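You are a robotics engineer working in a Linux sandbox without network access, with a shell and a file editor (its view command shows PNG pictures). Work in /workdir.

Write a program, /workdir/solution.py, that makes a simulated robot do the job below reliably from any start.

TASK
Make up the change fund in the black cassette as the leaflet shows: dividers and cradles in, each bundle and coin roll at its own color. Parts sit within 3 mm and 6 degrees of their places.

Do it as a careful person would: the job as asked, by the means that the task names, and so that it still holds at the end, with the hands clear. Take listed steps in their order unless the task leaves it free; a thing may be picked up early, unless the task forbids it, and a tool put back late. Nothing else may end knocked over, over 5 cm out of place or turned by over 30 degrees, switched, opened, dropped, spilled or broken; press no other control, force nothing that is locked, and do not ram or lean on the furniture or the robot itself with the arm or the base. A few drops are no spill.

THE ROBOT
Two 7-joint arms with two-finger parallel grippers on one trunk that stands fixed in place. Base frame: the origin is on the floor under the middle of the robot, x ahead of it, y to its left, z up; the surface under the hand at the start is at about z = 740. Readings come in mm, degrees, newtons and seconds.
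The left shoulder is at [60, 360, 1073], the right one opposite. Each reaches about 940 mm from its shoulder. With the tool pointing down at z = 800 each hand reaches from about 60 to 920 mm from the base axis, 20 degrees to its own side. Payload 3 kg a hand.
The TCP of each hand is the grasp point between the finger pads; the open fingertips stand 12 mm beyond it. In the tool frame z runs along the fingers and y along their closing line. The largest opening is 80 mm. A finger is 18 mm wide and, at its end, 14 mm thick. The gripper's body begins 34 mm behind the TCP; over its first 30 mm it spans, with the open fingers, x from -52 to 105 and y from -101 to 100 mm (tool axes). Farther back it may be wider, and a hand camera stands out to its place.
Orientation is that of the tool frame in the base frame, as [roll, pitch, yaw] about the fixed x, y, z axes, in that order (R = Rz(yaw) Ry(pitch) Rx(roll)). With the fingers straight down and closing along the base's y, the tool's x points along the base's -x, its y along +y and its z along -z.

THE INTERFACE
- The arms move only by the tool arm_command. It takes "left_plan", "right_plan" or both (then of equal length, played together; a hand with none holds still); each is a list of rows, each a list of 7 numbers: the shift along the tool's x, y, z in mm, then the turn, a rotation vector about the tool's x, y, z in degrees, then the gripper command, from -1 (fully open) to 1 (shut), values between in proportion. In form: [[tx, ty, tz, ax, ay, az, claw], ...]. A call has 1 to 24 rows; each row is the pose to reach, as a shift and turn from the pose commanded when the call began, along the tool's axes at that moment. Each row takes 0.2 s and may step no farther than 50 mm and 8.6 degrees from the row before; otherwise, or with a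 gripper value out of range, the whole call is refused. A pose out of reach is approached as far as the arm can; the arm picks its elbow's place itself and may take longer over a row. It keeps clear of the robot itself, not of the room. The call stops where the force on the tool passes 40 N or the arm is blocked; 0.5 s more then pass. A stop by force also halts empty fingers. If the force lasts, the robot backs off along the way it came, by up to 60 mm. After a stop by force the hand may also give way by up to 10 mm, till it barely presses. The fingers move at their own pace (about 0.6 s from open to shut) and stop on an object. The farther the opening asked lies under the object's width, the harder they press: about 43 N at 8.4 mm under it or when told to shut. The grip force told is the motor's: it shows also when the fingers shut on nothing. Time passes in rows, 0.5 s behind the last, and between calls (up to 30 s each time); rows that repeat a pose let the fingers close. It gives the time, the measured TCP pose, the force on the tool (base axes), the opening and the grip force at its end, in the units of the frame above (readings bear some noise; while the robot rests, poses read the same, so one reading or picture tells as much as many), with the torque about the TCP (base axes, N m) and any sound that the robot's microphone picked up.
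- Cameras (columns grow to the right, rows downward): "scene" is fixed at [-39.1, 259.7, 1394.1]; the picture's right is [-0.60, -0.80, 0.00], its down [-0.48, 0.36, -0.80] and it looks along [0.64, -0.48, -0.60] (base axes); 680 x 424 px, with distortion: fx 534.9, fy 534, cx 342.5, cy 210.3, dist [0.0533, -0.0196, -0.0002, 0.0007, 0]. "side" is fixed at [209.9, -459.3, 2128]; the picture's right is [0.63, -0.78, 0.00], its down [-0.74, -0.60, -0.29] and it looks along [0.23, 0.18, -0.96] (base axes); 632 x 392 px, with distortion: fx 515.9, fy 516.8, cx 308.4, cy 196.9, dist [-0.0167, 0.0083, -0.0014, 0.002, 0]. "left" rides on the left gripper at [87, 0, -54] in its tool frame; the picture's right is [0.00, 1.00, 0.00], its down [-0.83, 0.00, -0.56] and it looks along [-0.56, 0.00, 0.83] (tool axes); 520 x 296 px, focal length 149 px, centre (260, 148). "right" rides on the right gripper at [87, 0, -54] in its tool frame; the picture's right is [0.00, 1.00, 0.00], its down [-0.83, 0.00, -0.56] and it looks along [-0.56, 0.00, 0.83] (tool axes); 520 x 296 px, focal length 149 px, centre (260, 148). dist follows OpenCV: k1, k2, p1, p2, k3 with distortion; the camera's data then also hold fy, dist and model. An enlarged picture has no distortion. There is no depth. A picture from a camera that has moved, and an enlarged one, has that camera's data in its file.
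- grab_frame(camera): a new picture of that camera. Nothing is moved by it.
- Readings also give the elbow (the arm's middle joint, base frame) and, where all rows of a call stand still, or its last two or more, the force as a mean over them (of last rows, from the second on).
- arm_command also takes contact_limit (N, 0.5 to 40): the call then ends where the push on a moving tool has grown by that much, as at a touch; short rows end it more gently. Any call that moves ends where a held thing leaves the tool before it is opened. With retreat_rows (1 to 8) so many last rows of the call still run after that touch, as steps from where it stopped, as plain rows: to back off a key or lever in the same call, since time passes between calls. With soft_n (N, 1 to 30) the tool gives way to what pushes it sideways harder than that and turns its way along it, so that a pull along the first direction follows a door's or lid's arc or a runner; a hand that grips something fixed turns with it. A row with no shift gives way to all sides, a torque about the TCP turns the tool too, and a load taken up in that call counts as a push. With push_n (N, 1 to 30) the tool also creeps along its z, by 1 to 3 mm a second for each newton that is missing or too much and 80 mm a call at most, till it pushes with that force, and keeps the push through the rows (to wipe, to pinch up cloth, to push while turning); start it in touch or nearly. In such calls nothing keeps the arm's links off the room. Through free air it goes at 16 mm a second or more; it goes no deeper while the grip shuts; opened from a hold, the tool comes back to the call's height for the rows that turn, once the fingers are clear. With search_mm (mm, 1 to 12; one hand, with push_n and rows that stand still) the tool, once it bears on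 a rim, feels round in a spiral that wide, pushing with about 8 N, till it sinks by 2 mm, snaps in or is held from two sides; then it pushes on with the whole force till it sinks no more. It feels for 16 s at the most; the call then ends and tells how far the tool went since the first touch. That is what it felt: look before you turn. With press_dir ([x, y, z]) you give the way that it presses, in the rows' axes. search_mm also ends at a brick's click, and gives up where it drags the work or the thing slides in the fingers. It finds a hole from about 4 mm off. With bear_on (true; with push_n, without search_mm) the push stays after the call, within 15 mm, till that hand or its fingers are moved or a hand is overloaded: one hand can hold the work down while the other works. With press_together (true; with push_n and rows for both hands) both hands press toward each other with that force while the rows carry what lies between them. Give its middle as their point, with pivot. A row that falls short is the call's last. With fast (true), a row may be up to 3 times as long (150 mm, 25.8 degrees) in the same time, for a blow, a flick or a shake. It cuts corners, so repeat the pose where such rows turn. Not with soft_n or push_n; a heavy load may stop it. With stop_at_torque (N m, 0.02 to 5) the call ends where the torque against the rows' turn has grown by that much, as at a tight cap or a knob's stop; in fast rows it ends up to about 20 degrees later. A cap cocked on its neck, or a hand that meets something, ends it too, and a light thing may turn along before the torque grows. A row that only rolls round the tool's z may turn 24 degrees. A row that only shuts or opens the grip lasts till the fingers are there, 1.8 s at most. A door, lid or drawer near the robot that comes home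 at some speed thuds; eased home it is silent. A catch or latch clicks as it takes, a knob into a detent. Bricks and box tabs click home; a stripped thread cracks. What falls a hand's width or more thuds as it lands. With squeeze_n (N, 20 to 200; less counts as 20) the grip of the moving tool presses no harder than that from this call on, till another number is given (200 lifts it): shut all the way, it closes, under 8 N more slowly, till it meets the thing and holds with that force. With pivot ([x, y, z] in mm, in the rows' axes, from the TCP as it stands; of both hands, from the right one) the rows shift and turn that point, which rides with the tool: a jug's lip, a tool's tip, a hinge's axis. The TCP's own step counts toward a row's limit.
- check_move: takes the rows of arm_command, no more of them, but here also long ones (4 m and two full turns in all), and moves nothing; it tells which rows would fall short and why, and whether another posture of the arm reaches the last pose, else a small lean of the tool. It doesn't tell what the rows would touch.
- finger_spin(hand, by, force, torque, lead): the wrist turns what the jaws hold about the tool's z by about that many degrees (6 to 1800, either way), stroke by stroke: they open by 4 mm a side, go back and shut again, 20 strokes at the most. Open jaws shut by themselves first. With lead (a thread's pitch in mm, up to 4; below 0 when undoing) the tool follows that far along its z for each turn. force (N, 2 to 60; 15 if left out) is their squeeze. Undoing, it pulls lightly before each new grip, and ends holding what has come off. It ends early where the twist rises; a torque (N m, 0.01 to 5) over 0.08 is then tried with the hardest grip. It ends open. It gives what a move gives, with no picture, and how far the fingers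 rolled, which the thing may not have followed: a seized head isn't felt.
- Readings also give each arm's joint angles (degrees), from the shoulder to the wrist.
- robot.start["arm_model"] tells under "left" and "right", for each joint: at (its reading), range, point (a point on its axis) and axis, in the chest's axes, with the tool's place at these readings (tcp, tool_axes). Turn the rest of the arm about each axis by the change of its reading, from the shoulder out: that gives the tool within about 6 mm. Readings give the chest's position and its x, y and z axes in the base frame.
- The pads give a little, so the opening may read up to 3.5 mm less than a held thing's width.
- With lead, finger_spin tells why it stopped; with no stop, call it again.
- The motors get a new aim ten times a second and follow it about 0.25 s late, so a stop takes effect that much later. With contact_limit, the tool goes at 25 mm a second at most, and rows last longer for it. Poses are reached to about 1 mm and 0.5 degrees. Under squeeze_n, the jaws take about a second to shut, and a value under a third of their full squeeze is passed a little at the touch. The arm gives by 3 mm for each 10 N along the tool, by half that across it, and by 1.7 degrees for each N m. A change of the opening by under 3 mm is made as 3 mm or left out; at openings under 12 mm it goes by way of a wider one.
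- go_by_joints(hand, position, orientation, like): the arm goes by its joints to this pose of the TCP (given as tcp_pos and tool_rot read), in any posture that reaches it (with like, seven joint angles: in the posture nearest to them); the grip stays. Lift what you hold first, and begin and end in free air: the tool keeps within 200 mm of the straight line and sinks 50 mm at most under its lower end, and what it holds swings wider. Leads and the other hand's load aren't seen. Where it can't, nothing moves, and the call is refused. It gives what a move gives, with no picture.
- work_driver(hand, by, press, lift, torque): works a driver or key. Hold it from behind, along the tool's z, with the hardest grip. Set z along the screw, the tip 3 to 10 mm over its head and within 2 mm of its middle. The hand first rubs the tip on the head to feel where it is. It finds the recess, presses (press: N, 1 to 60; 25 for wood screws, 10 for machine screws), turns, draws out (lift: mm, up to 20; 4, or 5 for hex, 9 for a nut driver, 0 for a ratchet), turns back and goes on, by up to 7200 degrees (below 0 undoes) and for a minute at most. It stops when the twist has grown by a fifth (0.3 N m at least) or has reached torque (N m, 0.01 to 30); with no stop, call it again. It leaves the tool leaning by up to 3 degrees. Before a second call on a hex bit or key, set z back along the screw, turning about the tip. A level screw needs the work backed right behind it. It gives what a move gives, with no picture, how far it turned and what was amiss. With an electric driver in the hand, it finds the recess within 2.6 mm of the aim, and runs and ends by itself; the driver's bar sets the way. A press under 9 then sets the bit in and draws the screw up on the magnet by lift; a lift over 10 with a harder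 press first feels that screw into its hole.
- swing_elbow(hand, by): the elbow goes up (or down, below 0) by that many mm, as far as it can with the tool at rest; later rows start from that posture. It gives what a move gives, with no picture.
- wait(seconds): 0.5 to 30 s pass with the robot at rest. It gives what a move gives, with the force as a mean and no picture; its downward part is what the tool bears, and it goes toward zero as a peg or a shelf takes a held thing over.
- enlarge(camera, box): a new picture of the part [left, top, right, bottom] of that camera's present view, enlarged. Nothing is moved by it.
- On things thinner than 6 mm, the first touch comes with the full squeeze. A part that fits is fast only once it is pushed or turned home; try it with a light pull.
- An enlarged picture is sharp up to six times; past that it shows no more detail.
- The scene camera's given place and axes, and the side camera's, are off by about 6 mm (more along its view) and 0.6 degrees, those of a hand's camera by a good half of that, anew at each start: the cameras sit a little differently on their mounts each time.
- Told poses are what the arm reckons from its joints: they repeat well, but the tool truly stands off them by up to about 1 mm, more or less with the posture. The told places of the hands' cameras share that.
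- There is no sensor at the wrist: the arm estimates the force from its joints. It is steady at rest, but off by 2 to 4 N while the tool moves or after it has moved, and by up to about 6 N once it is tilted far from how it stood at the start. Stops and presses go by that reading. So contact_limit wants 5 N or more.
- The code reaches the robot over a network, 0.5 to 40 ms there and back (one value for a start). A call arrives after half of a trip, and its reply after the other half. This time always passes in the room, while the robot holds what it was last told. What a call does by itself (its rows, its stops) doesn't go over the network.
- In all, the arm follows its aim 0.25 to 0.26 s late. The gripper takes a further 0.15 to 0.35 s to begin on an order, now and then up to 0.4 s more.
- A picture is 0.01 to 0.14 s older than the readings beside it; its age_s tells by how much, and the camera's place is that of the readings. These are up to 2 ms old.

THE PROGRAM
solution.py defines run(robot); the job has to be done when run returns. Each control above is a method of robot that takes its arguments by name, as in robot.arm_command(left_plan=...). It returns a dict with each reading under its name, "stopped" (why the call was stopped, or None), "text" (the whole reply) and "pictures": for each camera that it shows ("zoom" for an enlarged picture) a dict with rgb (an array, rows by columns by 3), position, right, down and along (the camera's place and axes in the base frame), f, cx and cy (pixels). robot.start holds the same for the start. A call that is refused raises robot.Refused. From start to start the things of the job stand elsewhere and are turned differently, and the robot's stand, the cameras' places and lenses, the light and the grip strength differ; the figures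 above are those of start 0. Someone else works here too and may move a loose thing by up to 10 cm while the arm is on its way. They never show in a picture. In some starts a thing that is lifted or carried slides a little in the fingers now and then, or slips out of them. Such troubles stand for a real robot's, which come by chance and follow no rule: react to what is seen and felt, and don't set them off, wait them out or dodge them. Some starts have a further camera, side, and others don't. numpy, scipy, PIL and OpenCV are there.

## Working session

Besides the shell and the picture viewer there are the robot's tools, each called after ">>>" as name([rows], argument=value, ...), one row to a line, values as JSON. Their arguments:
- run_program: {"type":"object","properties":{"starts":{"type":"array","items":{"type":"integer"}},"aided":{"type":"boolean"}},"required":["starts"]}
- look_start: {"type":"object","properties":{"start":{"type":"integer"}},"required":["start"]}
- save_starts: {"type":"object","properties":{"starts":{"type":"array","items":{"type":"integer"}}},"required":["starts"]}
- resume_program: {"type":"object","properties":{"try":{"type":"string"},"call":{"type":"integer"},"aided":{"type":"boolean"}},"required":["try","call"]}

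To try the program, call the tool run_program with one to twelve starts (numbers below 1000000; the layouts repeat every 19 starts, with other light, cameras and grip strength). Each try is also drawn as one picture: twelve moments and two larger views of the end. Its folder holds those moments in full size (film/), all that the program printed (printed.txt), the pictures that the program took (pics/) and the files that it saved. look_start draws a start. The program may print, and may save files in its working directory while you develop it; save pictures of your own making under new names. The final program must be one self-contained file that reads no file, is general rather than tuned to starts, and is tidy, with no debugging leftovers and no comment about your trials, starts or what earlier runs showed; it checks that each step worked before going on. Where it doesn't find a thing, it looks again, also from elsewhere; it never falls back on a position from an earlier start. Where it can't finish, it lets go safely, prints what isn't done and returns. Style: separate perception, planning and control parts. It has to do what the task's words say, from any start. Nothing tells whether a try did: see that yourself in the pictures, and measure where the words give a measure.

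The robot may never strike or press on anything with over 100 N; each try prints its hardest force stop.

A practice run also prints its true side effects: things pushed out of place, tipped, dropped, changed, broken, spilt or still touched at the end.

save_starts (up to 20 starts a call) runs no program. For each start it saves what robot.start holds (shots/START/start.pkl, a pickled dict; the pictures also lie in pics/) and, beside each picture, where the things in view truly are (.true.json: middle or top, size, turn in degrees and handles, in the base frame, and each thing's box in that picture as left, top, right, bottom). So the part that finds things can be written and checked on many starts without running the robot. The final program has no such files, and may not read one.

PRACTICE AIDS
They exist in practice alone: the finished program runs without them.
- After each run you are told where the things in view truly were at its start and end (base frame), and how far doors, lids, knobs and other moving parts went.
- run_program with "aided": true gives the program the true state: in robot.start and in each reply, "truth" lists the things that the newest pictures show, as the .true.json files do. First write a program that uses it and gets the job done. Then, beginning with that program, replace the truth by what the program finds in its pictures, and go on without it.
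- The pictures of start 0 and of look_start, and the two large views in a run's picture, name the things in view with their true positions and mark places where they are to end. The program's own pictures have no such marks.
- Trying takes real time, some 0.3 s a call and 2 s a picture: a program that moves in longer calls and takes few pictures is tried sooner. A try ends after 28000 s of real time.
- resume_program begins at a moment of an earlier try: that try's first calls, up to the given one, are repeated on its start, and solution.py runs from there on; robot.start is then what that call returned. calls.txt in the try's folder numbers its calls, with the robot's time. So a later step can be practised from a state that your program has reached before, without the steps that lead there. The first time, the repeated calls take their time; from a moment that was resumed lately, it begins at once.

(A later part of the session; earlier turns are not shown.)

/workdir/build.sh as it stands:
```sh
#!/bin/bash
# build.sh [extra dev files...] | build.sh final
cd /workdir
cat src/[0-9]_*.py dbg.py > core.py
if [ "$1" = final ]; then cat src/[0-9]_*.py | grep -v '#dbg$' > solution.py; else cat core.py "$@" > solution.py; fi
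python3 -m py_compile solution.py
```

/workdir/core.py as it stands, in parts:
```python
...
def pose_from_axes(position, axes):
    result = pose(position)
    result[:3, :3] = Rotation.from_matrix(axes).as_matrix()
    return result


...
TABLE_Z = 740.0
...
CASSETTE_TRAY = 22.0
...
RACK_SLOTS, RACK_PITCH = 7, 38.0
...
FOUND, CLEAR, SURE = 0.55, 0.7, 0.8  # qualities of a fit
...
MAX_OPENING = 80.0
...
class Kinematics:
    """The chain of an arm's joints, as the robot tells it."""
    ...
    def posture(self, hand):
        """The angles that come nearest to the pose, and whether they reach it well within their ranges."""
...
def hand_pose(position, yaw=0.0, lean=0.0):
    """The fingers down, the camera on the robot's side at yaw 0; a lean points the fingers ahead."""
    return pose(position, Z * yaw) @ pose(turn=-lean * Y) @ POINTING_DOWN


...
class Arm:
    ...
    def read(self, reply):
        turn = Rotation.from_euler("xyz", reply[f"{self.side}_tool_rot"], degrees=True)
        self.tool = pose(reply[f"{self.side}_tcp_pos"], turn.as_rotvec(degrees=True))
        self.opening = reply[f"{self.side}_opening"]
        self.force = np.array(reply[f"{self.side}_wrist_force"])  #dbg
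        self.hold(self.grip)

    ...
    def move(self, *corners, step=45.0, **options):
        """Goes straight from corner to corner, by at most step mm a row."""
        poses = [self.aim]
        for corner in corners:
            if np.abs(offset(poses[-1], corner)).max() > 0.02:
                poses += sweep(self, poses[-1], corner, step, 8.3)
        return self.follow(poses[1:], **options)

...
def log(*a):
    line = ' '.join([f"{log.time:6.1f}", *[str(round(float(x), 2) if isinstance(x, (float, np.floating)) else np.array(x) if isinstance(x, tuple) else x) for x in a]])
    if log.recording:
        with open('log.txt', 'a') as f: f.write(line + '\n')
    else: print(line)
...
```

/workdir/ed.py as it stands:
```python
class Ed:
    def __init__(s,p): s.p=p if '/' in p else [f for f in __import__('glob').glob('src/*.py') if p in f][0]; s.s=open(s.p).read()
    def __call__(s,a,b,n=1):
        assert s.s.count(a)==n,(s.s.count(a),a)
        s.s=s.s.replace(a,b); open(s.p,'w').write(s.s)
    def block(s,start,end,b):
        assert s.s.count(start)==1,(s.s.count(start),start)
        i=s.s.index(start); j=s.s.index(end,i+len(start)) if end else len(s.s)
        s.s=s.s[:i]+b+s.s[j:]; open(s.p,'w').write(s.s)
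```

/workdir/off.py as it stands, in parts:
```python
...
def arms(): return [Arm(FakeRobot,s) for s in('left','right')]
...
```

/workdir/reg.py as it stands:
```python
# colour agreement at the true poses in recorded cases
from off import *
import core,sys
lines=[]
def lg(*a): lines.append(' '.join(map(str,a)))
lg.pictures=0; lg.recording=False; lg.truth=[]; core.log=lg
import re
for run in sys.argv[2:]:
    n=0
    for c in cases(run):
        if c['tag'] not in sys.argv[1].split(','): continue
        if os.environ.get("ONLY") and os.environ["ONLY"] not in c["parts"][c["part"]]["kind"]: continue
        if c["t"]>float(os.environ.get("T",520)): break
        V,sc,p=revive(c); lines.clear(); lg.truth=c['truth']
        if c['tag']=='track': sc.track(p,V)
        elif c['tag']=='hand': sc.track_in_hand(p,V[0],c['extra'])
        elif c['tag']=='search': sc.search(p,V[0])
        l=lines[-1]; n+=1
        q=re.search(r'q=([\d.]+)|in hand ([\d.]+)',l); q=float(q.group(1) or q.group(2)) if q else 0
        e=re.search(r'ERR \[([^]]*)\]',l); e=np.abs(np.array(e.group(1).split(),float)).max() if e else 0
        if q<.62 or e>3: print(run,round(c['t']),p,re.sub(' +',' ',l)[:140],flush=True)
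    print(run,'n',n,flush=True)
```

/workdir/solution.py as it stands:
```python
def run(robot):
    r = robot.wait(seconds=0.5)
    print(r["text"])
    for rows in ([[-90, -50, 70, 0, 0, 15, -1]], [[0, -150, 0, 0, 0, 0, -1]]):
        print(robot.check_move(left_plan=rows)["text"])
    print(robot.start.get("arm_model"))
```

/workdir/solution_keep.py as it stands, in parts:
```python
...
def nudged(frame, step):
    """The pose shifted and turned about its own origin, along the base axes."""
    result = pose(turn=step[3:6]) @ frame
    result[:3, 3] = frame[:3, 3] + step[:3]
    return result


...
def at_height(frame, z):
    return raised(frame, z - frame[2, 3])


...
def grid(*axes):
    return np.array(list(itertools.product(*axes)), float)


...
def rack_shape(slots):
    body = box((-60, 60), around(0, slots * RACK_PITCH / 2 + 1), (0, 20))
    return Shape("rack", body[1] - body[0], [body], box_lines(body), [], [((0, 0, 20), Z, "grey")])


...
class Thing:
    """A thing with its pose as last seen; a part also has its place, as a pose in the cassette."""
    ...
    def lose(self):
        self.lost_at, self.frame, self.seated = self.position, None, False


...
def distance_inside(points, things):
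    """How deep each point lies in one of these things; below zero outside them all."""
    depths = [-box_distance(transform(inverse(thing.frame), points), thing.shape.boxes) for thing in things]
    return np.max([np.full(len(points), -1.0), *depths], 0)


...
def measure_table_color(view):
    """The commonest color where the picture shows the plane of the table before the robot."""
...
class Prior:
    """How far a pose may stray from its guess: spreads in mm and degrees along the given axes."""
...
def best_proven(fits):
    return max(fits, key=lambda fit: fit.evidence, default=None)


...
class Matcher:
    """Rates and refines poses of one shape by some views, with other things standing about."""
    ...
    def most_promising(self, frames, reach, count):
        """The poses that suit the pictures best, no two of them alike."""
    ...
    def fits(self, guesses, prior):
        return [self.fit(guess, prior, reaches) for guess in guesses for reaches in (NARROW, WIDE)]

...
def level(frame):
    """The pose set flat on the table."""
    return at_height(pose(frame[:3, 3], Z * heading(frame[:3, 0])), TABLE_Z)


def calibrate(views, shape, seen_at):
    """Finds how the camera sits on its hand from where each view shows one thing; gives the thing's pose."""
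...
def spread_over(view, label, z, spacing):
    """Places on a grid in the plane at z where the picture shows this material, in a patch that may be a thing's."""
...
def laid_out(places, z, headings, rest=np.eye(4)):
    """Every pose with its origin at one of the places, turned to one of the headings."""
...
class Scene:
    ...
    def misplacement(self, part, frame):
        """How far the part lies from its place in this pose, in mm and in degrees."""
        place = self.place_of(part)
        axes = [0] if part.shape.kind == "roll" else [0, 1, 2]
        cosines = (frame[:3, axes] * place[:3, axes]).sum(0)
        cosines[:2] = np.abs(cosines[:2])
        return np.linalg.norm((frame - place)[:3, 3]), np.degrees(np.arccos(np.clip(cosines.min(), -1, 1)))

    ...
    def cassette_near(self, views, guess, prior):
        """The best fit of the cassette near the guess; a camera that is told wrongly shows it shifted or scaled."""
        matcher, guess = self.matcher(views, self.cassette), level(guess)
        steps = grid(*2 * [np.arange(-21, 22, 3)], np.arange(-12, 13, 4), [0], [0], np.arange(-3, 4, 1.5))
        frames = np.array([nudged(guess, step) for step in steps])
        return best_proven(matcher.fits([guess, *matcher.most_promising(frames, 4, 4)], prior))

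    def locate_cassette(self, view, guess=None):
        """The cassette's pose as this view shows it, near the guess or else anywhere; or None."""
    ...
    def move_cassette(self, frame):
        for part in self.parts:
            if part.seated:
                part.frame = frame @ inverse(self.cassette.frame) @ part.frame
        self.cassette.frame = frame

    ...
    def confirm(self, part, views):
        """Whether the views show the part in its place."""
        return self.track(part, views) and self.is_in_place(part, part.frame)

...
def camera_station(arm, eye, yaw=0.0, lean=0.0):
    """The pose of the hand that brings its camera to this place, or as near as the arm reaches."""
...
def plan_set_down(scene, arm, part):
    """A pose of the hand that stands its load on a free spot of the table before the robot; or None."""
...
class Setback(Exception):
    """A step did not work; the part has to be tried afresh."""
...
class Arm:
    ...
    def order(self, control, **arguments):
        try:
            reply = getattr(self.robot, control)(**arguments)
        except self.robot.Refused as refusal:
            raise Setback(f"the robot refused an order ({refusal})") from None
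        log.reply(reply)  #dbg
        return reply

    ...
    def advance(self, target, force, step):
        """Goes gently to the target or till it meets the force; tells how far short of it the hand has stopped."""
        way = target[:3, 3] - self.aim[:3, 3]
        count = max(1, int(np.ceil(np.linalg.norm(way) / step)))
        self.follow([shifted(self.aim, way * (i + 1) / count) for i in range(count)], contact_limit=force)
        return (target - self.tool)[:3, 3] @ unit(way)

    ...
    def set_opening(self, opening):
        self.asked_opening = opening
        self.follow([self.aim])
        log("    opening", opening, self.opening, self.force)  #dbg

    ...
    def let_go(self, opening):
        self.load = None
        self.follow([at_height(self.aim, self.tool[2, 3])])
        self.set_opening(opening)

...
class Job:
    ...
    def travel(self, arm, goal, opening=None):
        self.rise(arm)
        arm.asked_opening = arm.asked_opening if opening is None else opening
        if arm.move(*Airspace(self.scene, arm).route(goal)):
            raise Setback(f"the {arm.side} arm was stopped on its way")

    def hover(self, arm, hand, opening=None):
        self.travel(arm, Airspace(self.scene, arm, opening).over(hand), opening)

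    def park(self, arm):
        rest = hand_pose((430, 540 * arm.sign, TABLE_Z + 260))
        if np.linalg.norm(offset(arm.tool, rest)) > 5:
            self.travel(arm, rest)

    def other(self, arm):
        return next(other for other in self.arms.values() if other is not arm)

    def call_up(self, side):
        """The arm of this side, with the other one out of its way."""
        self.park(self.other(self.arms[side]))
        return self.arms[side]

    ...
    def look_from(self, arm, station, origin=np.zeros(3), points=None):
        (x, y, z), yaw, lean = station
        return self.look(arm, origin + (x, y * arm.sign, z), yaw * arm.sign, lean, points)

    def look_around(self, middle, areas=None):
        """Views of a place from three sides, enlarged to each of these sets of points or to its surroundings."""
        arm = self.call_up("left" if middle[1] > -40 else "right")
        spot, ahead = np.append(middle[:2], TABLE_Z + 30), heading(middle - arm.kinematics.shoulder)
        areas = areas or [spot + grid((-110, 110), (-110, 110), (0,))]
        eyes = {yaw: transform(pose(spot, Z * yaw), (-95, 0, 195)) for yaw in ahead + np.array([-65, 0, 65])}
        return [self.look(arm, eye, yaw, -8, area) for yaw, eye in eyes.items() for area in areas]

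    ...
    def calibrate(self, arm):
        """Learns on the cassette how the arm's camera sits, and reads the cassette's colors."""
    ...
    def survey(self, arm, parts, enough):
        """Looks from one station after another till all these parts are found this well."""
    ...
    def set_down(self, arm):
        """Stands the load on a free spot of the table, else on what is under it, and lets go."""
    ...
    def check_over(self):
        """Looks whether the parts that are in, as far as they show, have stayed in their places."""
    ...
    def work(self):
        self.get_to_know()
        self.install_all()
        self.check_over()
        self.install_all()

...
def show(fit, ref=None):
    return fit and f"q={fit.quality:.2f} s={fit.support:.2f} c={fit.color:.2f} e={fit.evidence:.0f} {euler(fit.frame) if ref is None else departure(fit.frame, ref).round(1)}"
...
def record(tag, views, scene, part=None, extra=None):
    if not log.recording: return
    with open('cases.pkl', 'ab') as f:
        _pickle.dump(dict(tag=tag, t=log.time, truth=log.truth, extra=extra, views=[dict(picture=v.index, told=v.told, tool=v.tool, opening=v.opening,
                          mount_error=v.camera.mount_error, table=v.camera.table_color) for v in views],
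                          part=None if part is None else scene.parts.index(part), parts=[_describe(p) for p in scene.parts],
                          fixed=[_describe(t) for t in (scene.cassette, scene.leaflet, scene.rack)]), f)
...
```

>>> resume_program(try="015_start14", call=899)

```text
start 14: the program ran to its end; ended at 1432 s after 3 calls; force stops 0; side effects: none; picture: runs/018_start14/film.png
truly, at the start (base frame, mm): bill divider middle [728.0, 113.0, 767.0], turned 7.0 degrees; bill divider middle [723.0, 150.0, 767.0], turned 7.0 degrees; bill divider middle [718.0, 188.0, 767.0], turned 7.0 degrees; one dollar bundle middle [709.0, 263.0, 778.0], turned 7.0 degrees; five dollar bundle middle [699.0, 339.0, 778.0], turned 7.0 degrees; ten dollar bundle middle [713.0, 226.0, 778.0], turned 7.0 degrees; twenty dollar bundle middle [704.0, 301.0, 778.0], turned 7.0 degrees; red coin cradle middle [634.0, -447.0, 753.0], turned 94.0 degrees; penny roll middle [815.0, -318.0, 755.0], turned -95.0 degrees; blue coin cradle middle [546.0, -183.0, 753.0], turned -91.0 degrees; nickel roll middle [806.0, -421.0, 756.0], turned -95.0 degrees; green coin cradle middle [621.0, -550.0, 753.0], turned 104.0 degrees; dime roll middle [819.0, -266.0, 754.0], turned -95.0 degrees; orange coin cradle middle [592.0, -326.0, 753.0], turned -62.0 degrees; quarter roll middle [811.0, -368.0, 757.0], turned -95.0 degrees; bill rack middle [713.0, 226.0, 750.0], turned 7.0 degrees
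truly, at the end (base frame, mm): bill divider middle [726.0, 24.0, 770.0], turned 0.0 degrees; bill divider middle [725.0, -34.0, 770.0], turned 0.0 degrees; bill divider middle [726.0, -5.0, 770.0], turned 0.0 degrees; one dollar bundle middle [726.0, 38.0, 781.0], turned 0.0 degrees; five dollar bundle middle [725.0, 10.0, 781.0], turned 0.0 degrees; ten dollar bundle middle [725.0, -19.0, 781.0], turned 0.0 degrees; twenty dollar bundle middle [726.0, -48.0, 781.0], turned 0.0 degrees; red coin cradle middle [677.0, -106.0, 765.0], turned 90.0 degrees; penny roll middle [678.0, -106.0, 776.0], turned -90.0 degrees; blue coin cradle middle [677.0, -174.0, 765.0], turned -90.0 degrees; nickel roll middle [678.0, -173.0, 777.0], turned -90.0 degrees; green coin cradle middle [774.0, -107.0, 765.0], turned 90.0 degrees; dime roll middle [775.0, -106.0, 775.0], turned -90.0 degrees; orange coin cradle middle [774.0, -175.0, 765.0], turned -90.0 degrees; quarter roll middle [775.0, -175.0, 778.0], turned -90.0 degrees; bill rack middle [713.0, 226.0, 750.0], turned 7.0 degrees
left_mean force: [-0.03, -0.91, -1.59]
left_wrist_torque: [0.27, 0.12, -0.2]
left_opening: 79.6
left_gripper_force: 0.1
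left_joint angles: [163.7, -76.8, -92.8, 62.2, -72.8, 100.7, 34.0]
left_elbow: [378.9, 368.0, 1141.0]
right_tcp_pos: [430.5, -540.0, 999.8]
right_tool_rot: [180.0, -0.2, -179.9]
right_wrist_force: [0.4, -0.5, 1.1]
right_mean force: [0.4, -0.48, 1.13]
right_wrist_torque: [0.05, 0.23, 0.28]
right_opening: 80.1
right_gripper_force: 0.1
right_joint angles: [-66.2, -23.1, 40.3, 148.6, 19.0, 51.1, -40.5]
right_elbow: [82.1, -278.1, 1388.0]
chest position: [-0.0, 0.0, 1072.9]
chest axes: [[1.0, 0.0, 0.0], [0.0, 1.0, 0.0], [0.0, 0.0, 1.0]]
left hand would fall short: row 1 (row 1: joint 1 at its end (1 is at the shoulder); short by 124.0 mm and 15.0 degrees; no clear posture reaches the last pose from here; it does with the tool turned by [-14.0, -27.0, 1.0] degrees about the base axes)
left hand would fall short: row 1 (row 1: joint 1 at its end (1 is at the shoulder); short by 149.0 mm and 0.0 degrees; another posture of the arm reaches the last pose)
{'left': {'at': [3.59, -9.94, 3.55, 127.04, 0.69, 62.89, 6.78], 'range': [[-164.0, 164.0], [-99.0, 99.0], [-164.0, 164.0], [6.0, 174.0], [-164.0, 164.0], [-33.0, 179.0], [-209.0, 119.0]], 'point': [[60.0, 360.0, 0.0], [60.0, 360.0, 0.0], [5.6, 363.4, 311.3], [86.2, 353.2, 325.5], [462.8, 307.5, 223.9], [462.8, 307.5, 223.9], [550.2, 297.1, 116.9]], 'axis': [[0.0, 0.0, -1.0], [0.0627, 0.998, 0.0], [0.1722, -0.0108, -0.985], [0.1234, 0.9923, 0.0107], [-0.8839, 0.105, 0.4558], [0.1179, 0.993, 0.0], [0.0001, 0.0, 1.0]], 'slides': [False, False, False, False, False, False, False], 'tcp': [550.2, 297.1, 16.9], 'tool_axes': [[-1.0, -0.0001, 0.0001], [-0.0001, 1.0, 0.0], [-0.0001, 0.0, -1.0]]}, 'right': {'at': [12.49, -21.03, 6.88, 137.57, 2.8, 63.31, 17.6], 'range': [[-164.0, 164.0], [-99.0, 99.0], [-164.0, 164.0], [6.0, 174.0], [-164.0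, 164.0], [-33.0, 179.0], [-209.0, 119.0]], 'point': [[60.0, -360.0, 0.0], [60.0, -360.0, 0.0], [-50.7, -384.5, 294.9], [21.8, -358.3, 324.3], [382.8, -239.1, 225.8], [382.8, -239.1, 225.8], [466.7, -212.3, 118.8]], 'axis': [[0.0, 0.0, 1.0], [-0.2163, 0.9763, 0.0], [-0.3504, -0.0776, 0.9334], [-0.3239, 0.9451, -0.043], [0.8516, 0.2714, -0.4485], [-0.3033, 0.9529, 0.0007], [0.0006, 0.0009, -1.0]], 'slides': [False, False, False, False, False, False, False], 'tcp': [466.8, -212.2, 18.8], 'tool_axes': [[-1.0, -0.001, -0.0006], [-0.001, 1.0, 0.0009], [0.0006, 0.0009, -1.0]]}}
```

```bash
cd /workdir; cat src/[0-9]_*.py dbg.py > core.py; cat core.py > solution.py; cat >> solution.py <<'EOF'

def run(robot):
    import time
    class A(Arm):
        def __init__(self, robot, side):
            self.robot, self.side = robot, side
            chest = pose_from_axes(robot.start["chest position"], np.array(robot.start["chest axes"]).T)
            self.kinematics = Kinematics(robot.start["arm_model"][side], chest)
            self.load, self.grip, self.grip_width = None, None, 0.0
            self.read(robot.start)
            self.aim = self.tool
            self.asked_opening = self.opening
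    def say(tag, r, side="left"):
        print(tag, r["t"], r["stopped"], r[side+"_tcp_pos"], r[side+"_tool_rot"], r[side+"_joint angles"], r[side+"_elbow"])
    a = A(robot, "left")
    say("start", robot.wait(seconds=0.5))
    rest = hand_pose((430, 540, 1000))
    print(a.move(rest))
    say("parked", robot.wait(seconds=0.5))
    like = a.kinematics.posture(rest)[0]
    print(like)
    try:
        r = robot.go_by_joints(hand="left", position=[430, 540, 1000], orientation=[180, 0, 180], like=[float(x) for x in like])
        say("joints", r); print(r["text"][:300])
    except robot.Refused as e:
        print("refused", e)
    r = robot.swing_elbow(hand="right", by=100); say("swing right", r, "right"); print(r["text"][:300])
    r = robot.swing_elbow(hand="left", by=100); say("swing left", r); print(r["text"][:300])
EOF
python3 -m py_compile solution.py
```

```text
(no output)
```

>>> resume_program(try="015_start14", call=899)

```text
start 14: the program ran to its end; ended at 1442 s after 6 calls; force stops 0; side effects: none; picture: runs/019_start14/film.png
truly, at the start (base frame, mm): bill divider middle [728.0, 113.0, 767.0], turned 7.0 degrees; bill divider middle [723.0, 150.0, 767.0], turned 7.0 degrees; bill divider middle [718.0, 188.0, 767.0], turned 7.0 degrees; one dollar bundle middle [709.0, 263.0, 778.0], turned 7.0 degrees; five dollar bundle middle [699.0, 339.0, 778.0], turned 7.0 degrees; ten dollar bundle middle [713.0, 226.0, 778.0], turned 7.0 degrees; twenty dollar bundle middle [704.0, 301.0, 778.0], turned 7.0 degrees; red coin cradle middle [634.0, -447.0, 753.0], turned 94.0 degrees; penny roll middle [815.0, -318.0, 755.0], turned -95.0 degrees; blue coin cradle middle [546.0, -183.0, 753.0], turned -91.0 degrees;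 nickel roll middle [806.0, -421.0, 756.0], turned -95.0 degrees; green coin cradle middle [621.0, -550.0, 753.0], turned 104.0 degrees; dime roll middle [819.0, -266.0, 754.0], turned -95.0 degrees; orange coin cradle middle [592.0, -326.0, 753.0], turned -62.0 degrees; quarter roll middle [811.0, -368.0, 757.0], turned -95.0 degrees; bill rack middle [713.0, 226.0, 750.0], turned 7.0 degrees
truly, at the end (base frame, mm): bill divider middle [726.0, 24.0, 770.0], turned 0.0 degrees; bill divider middle [725.0, -34.0, 770.0], turned 0.0 degrees; bill divider middle [726.0, -5.0, 770.0], turned 0.0 degrees; one dollar bundle middle [726.0, 38.0, 781.0], turned 0.0 degrees; five dollar bundle middle [725.0, 10.0, 781.0], turned 0.0 degrees; ten dollar bundle middle [725.0, -19.0, 781.0], turned 0.0 degrees; twenty dollar bundle middle [726.0, -48.0, 781.0], turned 0.0 degrees; red coin cradle middle [677.0, -106.0, 765.0], turned 90.0 degrees; penny roll middle [678.0, -106.0, 776.0], turned -90.0 degrees; blue coin cradle middle [677.0, -174.0, 765.0], turned -90.0 degrees; nickel roll middle [678.0, -175.0, 777.0], turned -90.0 degrees; green coin cradle middle [774.0, -107.0, 765.0], turned 90.0 degrees; dime roll middle [775.0, -106.0, 775.0], turned -90.0 degrees; orange coin cradle middle [774.0, -175.0, 765.0], turned -90.0 degrees; quarter roll middle [775.0, -175.0, 778.0], turned -90.0 degrees
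start 1432.2 None [734.0, 92.8, 968.3] [179.6, -8.2, 167.5] [163.7, -76.8, -92.8, 62.2, -72.8, 100.7, 34.0] [378.9, 368.0, 1141.0]
None
parked 1437.0 None [430.4, 541.7, 998.1] [179.8, -0.1, 179.9] [59.7, -81.0, -71.0, 142.5, -69.6, 94.3, 24.4] [-27.9, 665.0, 1148.9]
[-25.98 -17.97   0.   149.41   0.01  48.56 -25.98]
joints 1440.1 None [430.4, 539.8, 1000.4] [179.9, 0.0, 180.0] [-26.0, -18.0, 0.1, 149.4, 0.0, 48.5, -25.9] [42.9, 350.9, 1398.9]
t: 1440.1
left_tcp_pos: [430.4, 539.8, 1000.4]
left_tool_rot: [179.9, 0.0, 180.0]
left_wrist_force: [-0.4, 0.9, -0.2]
left_wrist_torque: [0.21, 0.0, -0.07]
left_opening: 79.6
left_gripper_force: 0.1
left_joint angles: [-26.0, -18.0, 0.1, 149.4, 0.0, 48.5, -25.9]
left_elbow: [42.9, 350.9, 1398.9]
rig
swing right 1441.1 None [430.4, -540.1, 999.9] [180.0, -0.2, -179.9] [-58.4, -21.0, 32.5, 148.9, 14.5, 50.1, -37.1] [72.0, -294.9, 1393.1]
t: 1441.1
left_tcp_pos: [430.2, 539.9, 1000.4]
left_tool_rot: [179.9, 0.0, 180.0]
left_wrist_force: [-0.3, 0.3, 0.4]
left_wrist_torque: [0.34, 0.0, -0.03]
left_opening: 79.6
left_gripper_force: 0.1
left_joint angles: [-25.9, -18.0, 0.1, 149.4, -0.1, 48.5, -25.9]
left_elbow: [42.9, 350.9, 1398.9]
rig
swing left 1441.9 None [430.3, 539.8, 1000.4] [179.9, 0.1, 179.9] [-25.9, -18.0, 0.1, 149.4, -0.1, 48.5, -25.9] [42.9, 350.9, 1398.9]
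t: 1441.9
left_tcp_pos: [430.3, 539.8, 1000.4]
left_tool_rot: [179.9, 0.1, 179.9]
left_wrist_force: [-0.3, 0.3, 0.3]
left_wrist_torque: [0.33, 0.0, -0.03]
left_opening: 79.6
left_gripper_force: 0.1
left_joint angles: [-25.9, -18.0, 0.1, 149.4, -0.1, 48.5, -25.9]
left_elbow: [42.9, 350.9, 1398.9]
lef
```

```bash
cd /workdir; grep -h -B2 -A4 "DROP" runs/01[67]_*/log.txt | cut -c1-260 | head -60
```

```text
 219.0     opening 0.0 39.4 [-0.3  0.9  0.2]
 221.4     stop: stopped in row 2 (right hand): the held thing left the tool; the commanded pose is now the measured one miss [ 0.16 -0.18  0.14  0.1  -0.03 -0.15] F [-1.1  0.5 -0.9] op 29.2
 221.4 DROP blue cradle [ 573.97 -268.83  797.78]
 221.4 SETBACK it slipped out of the fingers
 232.9   way up [687, 390, 388, 390, 390, 388, 388]
 232.9   explored blue cradle q=0.85 s=0.85 c=1.00 e=687 [ 578.6 -269.4  752.5    0.6   -0.3   -5.3] ERR [-0.4 -0.4 -0.5] yaw 90 tilt 0
 251.1   track blue cradle q=0.80 s=0.80 c=1.00 e=613 [ 0.   0.3 -0.1 -0.6  0.5 -0. ] ERR [-0.3 -0.2 -0.6] yaw 90 tilt 0
--
 565.9     opening 0.0 10.1 [ 1.8 -1.6 -0.3]
 569.8     stop: stopped in row 4 (left hand): the held thing left the tool; the commanded pose is now the measured one miss [ 73.11 323.04 -18.26  -0.24   0.26   8.95] F [1.6 0.8 1.2] op 0.0
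 569.8 DROP purple bundle [601.59 274.6  878.79]
 569.8 SETBACK it slipped out of the fingers
 582.0   way up [565]
 582.0   explored purple bundle q=0.86 s=0.86 c=1.00 e=565 [594.2 306.9 778.4  -0.    0.2  -9.5] ERR [ 0.2 -0.1  0.4] yaw 1 tilt 0
 600.7   track purple bundle q=0.90 s=0.90 c=0.99 e=626 [-0.   0.3  0.7  0.  -0.  -0.1] ERR [0.1 0.2 1.1] yaw 0 tilt 0
```

```bash
cd /workdir; grep -h -B6 -A2 "as it rose" runs/01[4567]_*/log.txt | cut -c1-260 | head -70
```

```text
 217.9   track orange cradle q=0.90 s=0.90 c=1.00 e=221 [ 0.9 -0.2 -0.8 -0.1 -0.5  0. ] ERR [ 0.4  0.3 -0.2] yaw -90 tilt 0
 219.0     settle [ 0.45  0.29  0.48 -0.11  0.16 -0.3 ] 0.47
 222.4     opening 0.0 39.5 [-0.4  0.2  0.7]
 223.7 DROP orange cradle [ 484.62 -406.67  773.62]
 223.7 SETBACK it slipped out of the fingers
 224.2     stop: stopped in row 1 (right hand): the held thing left the tool; the commanded pose is now the measured one miss [-2.75 -0.79 18.96 -0.    0.16  0.14] F [-0.8 -1.7 -0.2] op 21.4
 224.2 SETBACK the right arm was stopped as it rose
 238.5   way up [669, 370, 370, 370, 371, 370, 371]
 238.5   explored orange cradle q=0.86 s=0.86 c=1.00 e=669 [ 483.3 -407.6  753.     0.8   -0.8   27.4] ERR [ 0.3  0.4 -0. ] yaw -90 tilt 0
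```

```bash
cd /workdir; cat > e.py <<'EOF'
from ed import Ed
p=Ed('perception')
p("(distance_inside(core, solids) > 0).mean() < 0.08","(distance_inside(core, solids) > 2).mean() < 0.08")
p('''IN_SLOT = Prior(''','''STANDING = Prior((1.5, 1.5, 1, 0.2, 0.2, 0.3))
IN_SLOT = Prior(''')
p('''        self.rack = Thing(rack_shape(RACK_SLOTS))
        self.parts = []
''','''        self.rack = Thing(rack_shape(RACK_SLOTS))
        self.cassette_home = None  # its pose by many views; a hand's camera shows it a little off that
        self.parts = []
''')
p.block("    def locate_cassette(self","    def move_cassette(",'''    def locate_cassette(self, view, guess=None, enough=CLEAR):
        """The cassette's pose as this view shows it, near the guess or else anywhere; or None."""
        fit = None if guess is None else self.cassette_near(view, guess)
        if fit is None or fit.support < enough:
            places = spread_over(view, "dark", TABLE_Z + CASSETTE_TRAY, 8)
            frames = laid_out(places, TABLE_Z, np.arange(0, 360, 5))
            guesses = Matcher([view], self.cassette.shape).most_promising(frames, 10, 4)
            fit = best_proven(self.cassette_near(view, guess) for guess in guesses)
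        log("  locate cassette", show(fit))  #dbg
        return fit.frame if fit is not None and fit.support >= enough and fit.color > 0.5 else None

    def track_cassette(self, views):
        """Finds the cassette as these views show it, where it has stood so far or else wherever it is now."""
        record("cassette", views, self)  #dbg
        fit = best_proven(self.matcher(views, self.cassette).fits([self.cassette_home], STANDING))
        log("  cassette", show(fit, self.cassette_home))  #dbg
        if fit.support >= FOUND and np.linalg.norm((fit.frame - self.cassette_home)[:2, 3]) < 3:
            self.move_cassette(fit.frame)
        else:
            moved_to = self.locate_cassette(views[0], self.cassette_home, SURE)
            self.settle_cassette(self.cassette_home if moved_to is None else level(moved_to))

    def settle_cassette(self, frame):
        self.cassette_home = frame
        self.move_cassette(frame)

''')
p.block("    def cassette_near(self","    def locate_cassette(",'''    def cassette_near(self, view, guess):
        """The best fit of the cassette near the guess; a camera that is told wrongly shows it shifted or scaled."""
        matcher, guess = self.matcher([view], self.cassette), level(guess)
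        steps = grid(*2 * [np.arange(-21, 22, 3)], np.arange(-12, 13, 4), [0], [0], np.arange(-3, 4, 1.5))
        frames = np.array([nudged(guess, step) for step in steps])
        guesses = [guess, *matcher.most_promising(frames, 4, 4)]
        return best_proven(matcher.fits(guesses, Prior((15, 15, 6, 0.7, 0.7, 10))))

''')
c=Ed('control')
c('''        self.force = np.array(reply''','''        self.joints = np.array(reply[f"{self.side}_joint angles"])
        self.force = np.array(reply''')
c('''            self.load = None
            raise Setback("it slipped''','''            self.load = None
            self.set_opening(self.grip_width)
            raise Setback("it slipped''')
c('''    def rest(self):''','''    @property
    def is_contorted(self):
        """Whether the upper arm has rolled so far that the shoulder may soon be at the end of its range."""
        return abs(self.joints[2]) > 60

    def unwind(self):
        """Takes the posture with the elbow up; the hand needs free air all round for it."""
        log("unwind", self.side, self.joints)  #dbg
        orientation = Rotation.from_matrix(self.aim[:3, :3]).as_euler("xyz", degrees=True)
        self.read(self.order("go_by_joints", hand=self.side, position=self.aim[:3, 3].tolist(),
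                             orientation=orientation.tolist(), like=self.kinematics.posture(self.aim)[0].tolist()))
        self.aim = self.tool

    def rest(self):''')
j=Ed('6_job')
j('''            self.travel(arm, rest)

''','''            self.travel(arm, rest)
        if arm.is_contorted and arm.load is None:
            with contextlib.suppress(Setback):
                arm.unwind()

''')
j.block("    def call_up(","    def look_from(",'''    def call_up(self, side):
        """The arm of this side, in a fit posture and with the other one out of its way."""
        arm = self.arms[side]
        log("    posture", side, arm.joints.round())  #dbg
        self.park(self.other(arm))
        if arm.is_contorted and arm.load is None:
            self.park(arm)
        return arm

    def look(self, arm, eye, yaw, lean, points=None):
        with contextlib.suppress(Setback):  # a picture is of use from wherever the hand has got to
            self.hover(self.call_up(arm.side), camera_station(arm, eye, yaw, lean), MAX_OPENING)
        view = arm.look(points)
        if arm.camera.table_color is None:
            arm.camera.table_color = measure_table_color(view)
        return view

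''')
j('''arm = self.call_up("left" if middle[1] > -40 else "right")''','''arm = self.arms["left" if middle[1] > -40 else "right"]''')
j('''self.look_from(self.call_up(side), station))''','''self.look_from(self.arms[side], station))''')
j('''scene.move_cassette(calibrate(views''','''scene.settle_cassette(calibrate(views''')
j('''self.calibrate(self.call_up(arm.side))''','''self.calibrate(arm)''')
j('''self.survey(self.call_up(arm.side), own, FOUND)''','''self.survey(arm, own, FOUND)''')
j('''self.survey(self.call_up(arm.side), [part], SURE)''','''self.survey(arm, [part], SURE)''')
j.block("    def check_over(","    def work(",'''    def check_over(self):
        """Looks whether the rolls and the bundles have stayed in their places, and so what holds them."""
        views = self.look_around(self.scene.cassette.position)
        self.scene.track_cassette(views)
        for part in self.scene.parts:
            if part.seated and part.shape.kind in ("roll", "bundle"):
                if not self.scene.confirm(part, views):
                    log("RECHECK", part, self.scene.misplacement(part, part.frame))  #dbg
                    part.lose()
                else: log("FINAL", part, self.scene.misplacement(part, part.frame))  #dbg

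''')
EOF
python3 e.py && ./build.sh && grep -n "cassette_near\|track_cassette\|locate_cassette" src/*.py off.py reg.py sur.py cal.py; cat off.py odd.py
```

```text
src/3_perception.py:620:    def cassette_near(self, view, guess):
src/3_perception.py:628:    def locate_cassette(self, view, guess=None, enough=CLEAR):
src/3_perception.py:630:        fit = None if guess is None else self.cassette_near(view, guess)
src/3_perception.py:635:            fit = best_proven(self.cassette_near(view, guess) for guess in guesses)
src/3_perception.py:639:    def track_cassette(self, views):
src/3_perception.py:647:            moved_to = self.locate_cassette(views[0], self.cassette_home, SURE)
src/3_perception.py:740:            self.track_cassette(views)
src/6_job.py:83:            frame = self.scene.locate_cassette(self.look_from(self.arms[side], station))
src/6_job.py:94:            frame = scene.locate_cassette(view, cassette.frame)
src/6_job.py:259:            scene.track_cassette([arm.look()])
src/6_job.py:295:        self.scene.track_cassette([arm.look()])
src/6_job.py:351:        self.scene.track_cassette(views)
cal.py:22:            fr=sc.locate_cassette(v,guess)
from core import *
import dev, json, time, glob, os, pickle
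from mont import mont
np.set_printoptions(precision=2,suppress=True,linewidth=200)
MOUNT=pose_from_axes([86.5,0,-53.5],np.array([[0,1,0],[-.829,0,-.5592],[-.5592,0,.829]]).T)
def view(f,cam,op=80):
    c=dev.load(f); v=View(c,cam,np.eye(4),op); v.tool=v.told@inverse(MOUNT)
    if cam.table_color is None: cam.table_color=measure_table_color(v)
    return v
def overlay(v,items,s=2,things=()):
    im=(255*(np.clip(v.rgb[:,:,::-1],0,255)/255.)**.75); im[~v.open_area]*=.7
    im=cv2.resize(im.astype(np.uint8),None,fx=s,fy=s,interpolation=cv2.INTER_CUBIC)
    for sh,fr in items:
        eye=transform(inverse(fr),v.eye); ok=sh.edges.facing(eye)
        if sh.kind!='roll': ok&=~blocked(sh.edges.points,eye,sh.boxes,-.6)
        P=transform(fr,sh.edges.points[ok]); P=P[~hidden_by(things,P,v.eye)]
        for u,w in (v.pixels(v.placed(P))+.5)*s:
            if 1<u<im.shape[1]-1 and 1<w<im.shape[0]-1: im[int(w-.5):int(w-.5)+2,int(u-.5):int(u-.5)+2]=(0,255,255) if sh.color not in('yellow','orange') else (255,255,0)
    return im
def fmt(fr): return str(np.r_[fr[:3,3],Rotation.from_matrix(fr[:3,:3]).as_euler('xyz',degrees=True)].round(2))
log.recording=False
_shapes={}
def shape_of(d):
    k=(d['kind'],d['color'],round(d['size'][1]))
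    if k not in _shapes:
        _shapes[k]=rack_shape(round(d['size'][1]/38)) if k[0]=='rack' else globals()[k[0]+'_shape'](*([k[1]] if k[1] else []))
    return _shapes[k]
def cases(run):
    pics=[f for f in sorted(glob.glob(f'runs/{run}/pics/*.png'),key=lambda f:int(f.split('/')[-1].split('_')[0])) if '/000_' not in f]
    with open(glob.glob(f'runs/{run}/**/cases.pkl',recursive=True)[0],'rb') as f:
        while True:
            try: c=pickle.load(f)
            except EOFError: return
            for v in c['views']: v['file']=pics[v['picture']-1]
            yield c
def revive(c):
    V=[]
    for d in c['views']:
        v=View(dev.load(d['file']),Camera(d['table'],d['mount_error']),d['tool'],d['opening']); v.file=d['file']
        assert np.abs(v.told-d['told']).max()<.2,d['file']
        V.append(v)
    sc=Scene(); mk=lambda d:Thing(shape_of(d),d['frame'],d['place'],d['seated'])
    sc.cassette,sc.leaflet,sc.rack=map(mk,c['fixed']); sc.parts=[mk(d) for d in c['parts']]
    return V,sc,(None if c['part'] is None else sc.parts[c['part']])
class FakeRobot:
    start=pickle.load(open('shots/0/start.pkl','rb'))
def arms(): return [Arm(FakeRobot,s) for s in('left','right')]
def hits(v,shape,frame,things=(),s=4,crop=True):
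    m=match_edges(v,shape,frame,.6,things); mis,_,_,sc=edge_residuals(m,frame)
    ok=set(m.found[np.abs(mis)<np.maximum(.4*sc,.7)]); im=overlay(v,[],s); im0=im.copy()
    P=(v.pixels(v.placed(transform(frame,shape.edges.points[m.visible])))+.5)*s
    for i,(u,w) in zip(m.visible,P): cv2.circle(im,(int(u),int(w)),1,(0,255,0) if i in ok else (0,0,255),-1)
    if crop and len(P):
        a=np.maximum(P.min(0)-30,0).astype(int); b=(P.max(0)+30).astype(int); im=im[a[1]:b[1],a[0]:b[0]]; im0=im0[a[1]:b[1],a[0]:b[0]]
    return im0,im
# prints the unusual lines of runs' logs
import sys,re,glob,numpy as np
for run in sorted(sum((glob.glob(f"runs/{a}" if "start" in a else f"runs/{a}*") for a in sys.argv[1:]),[])):
    print('#####',run); cur=''; said=False
    for l in open(run+'/log.txt'):
        l=re.sub(r' +',' ',l.strip()).replace('[ ','['); l=re.sub(r'the force on the tool changed by as much.*','contact',l); l=re.sub(r' s=[\d.]+| e=-?\d+','',l)
        w=l.split()
        if len(w)<2: continue
        if w[1]=='==': cur=l; said=False; continue
        q=re.search(r'q=([\d.]+)',l); q=float(q.group(1)) if q else None
        e=re.search(r'ERR \[([^]]*)\]',l); e=np.abs(np.array(e.group(1).split(),float)).max() if e else 0
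        nums=lambda i:np.array(re.findall(r'\[([^]]*)\]',l)[i].split(),float)
        k=w[1]; odd=k in('SETBACK','DROP','explored','examined','handover','set','push','astray','way','MOVED','RECHECK')
        if k=='stop:': odd='contact' not in l
        if k=='leaflet': odd=q is None or q<.7
        if k=='cassette': odd=q is not None and (np.abs(nums(0)[:3]).max()>2.5)
        if k=='survey': odd=(q is None or q<.6 or e>4) and cur==''
        if k=='track': odd=q<.62 or e>2.5
        if k=='in': odd=float(w[3])<.55 or e>2.5 or np.abs(nums(0)).max()>3
        if k=='pick': odd=float(w[w.index('cost')+1])>2.5
        if k=='sunk': odd=abs(nums(0)[2])>2
        if k in('result','FINAL'): odd=nums(0)[0]>2.2 or nums(0)[1]>4
        if odd:
            if not said and cur: print(cur); said=True
            print('  ',l[:150])
```

```bash
cd /workdir; cat > e.py <<'EOF'
from ed import Ed
j=Ed('6_job')
j.block("    def set_down(","    # ---- One part after another",'''    def carry_aside(self, arm):
        """Brings the load over a free spot of the table, if there is one and the way to it is open."""
        hand = plan_set_down(self.scene, arm, arm.load)
        log(" set down", hand if hand is None else hand[:3, 3])  #dbg
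        for _ in range(3):
            with contextlib.suppress(Setback):
                if hand is not None and arm.load is not None:
                    self.hover(self.call_up(arm.side), hand)
                return

    def free_hands(self):
        """Stands what a hand holds on a free spot of the table, else on what is under it, and lets go."""
        for arm in self.arms.values():
            if arm.load is not None:
                self.carry_aside(arm)
            if arm.load is not None:
                with contextlib.suppress(Setback):
                    arm.advance(at_height(arm.aim, TABLE_Z), 8, 2.5)
                    arm.let_go(min(arm.grip_width + 16, MAX_OPENING))

''')
EOF
python3 e.py && ./build.sh
```

```text
(no output)
```

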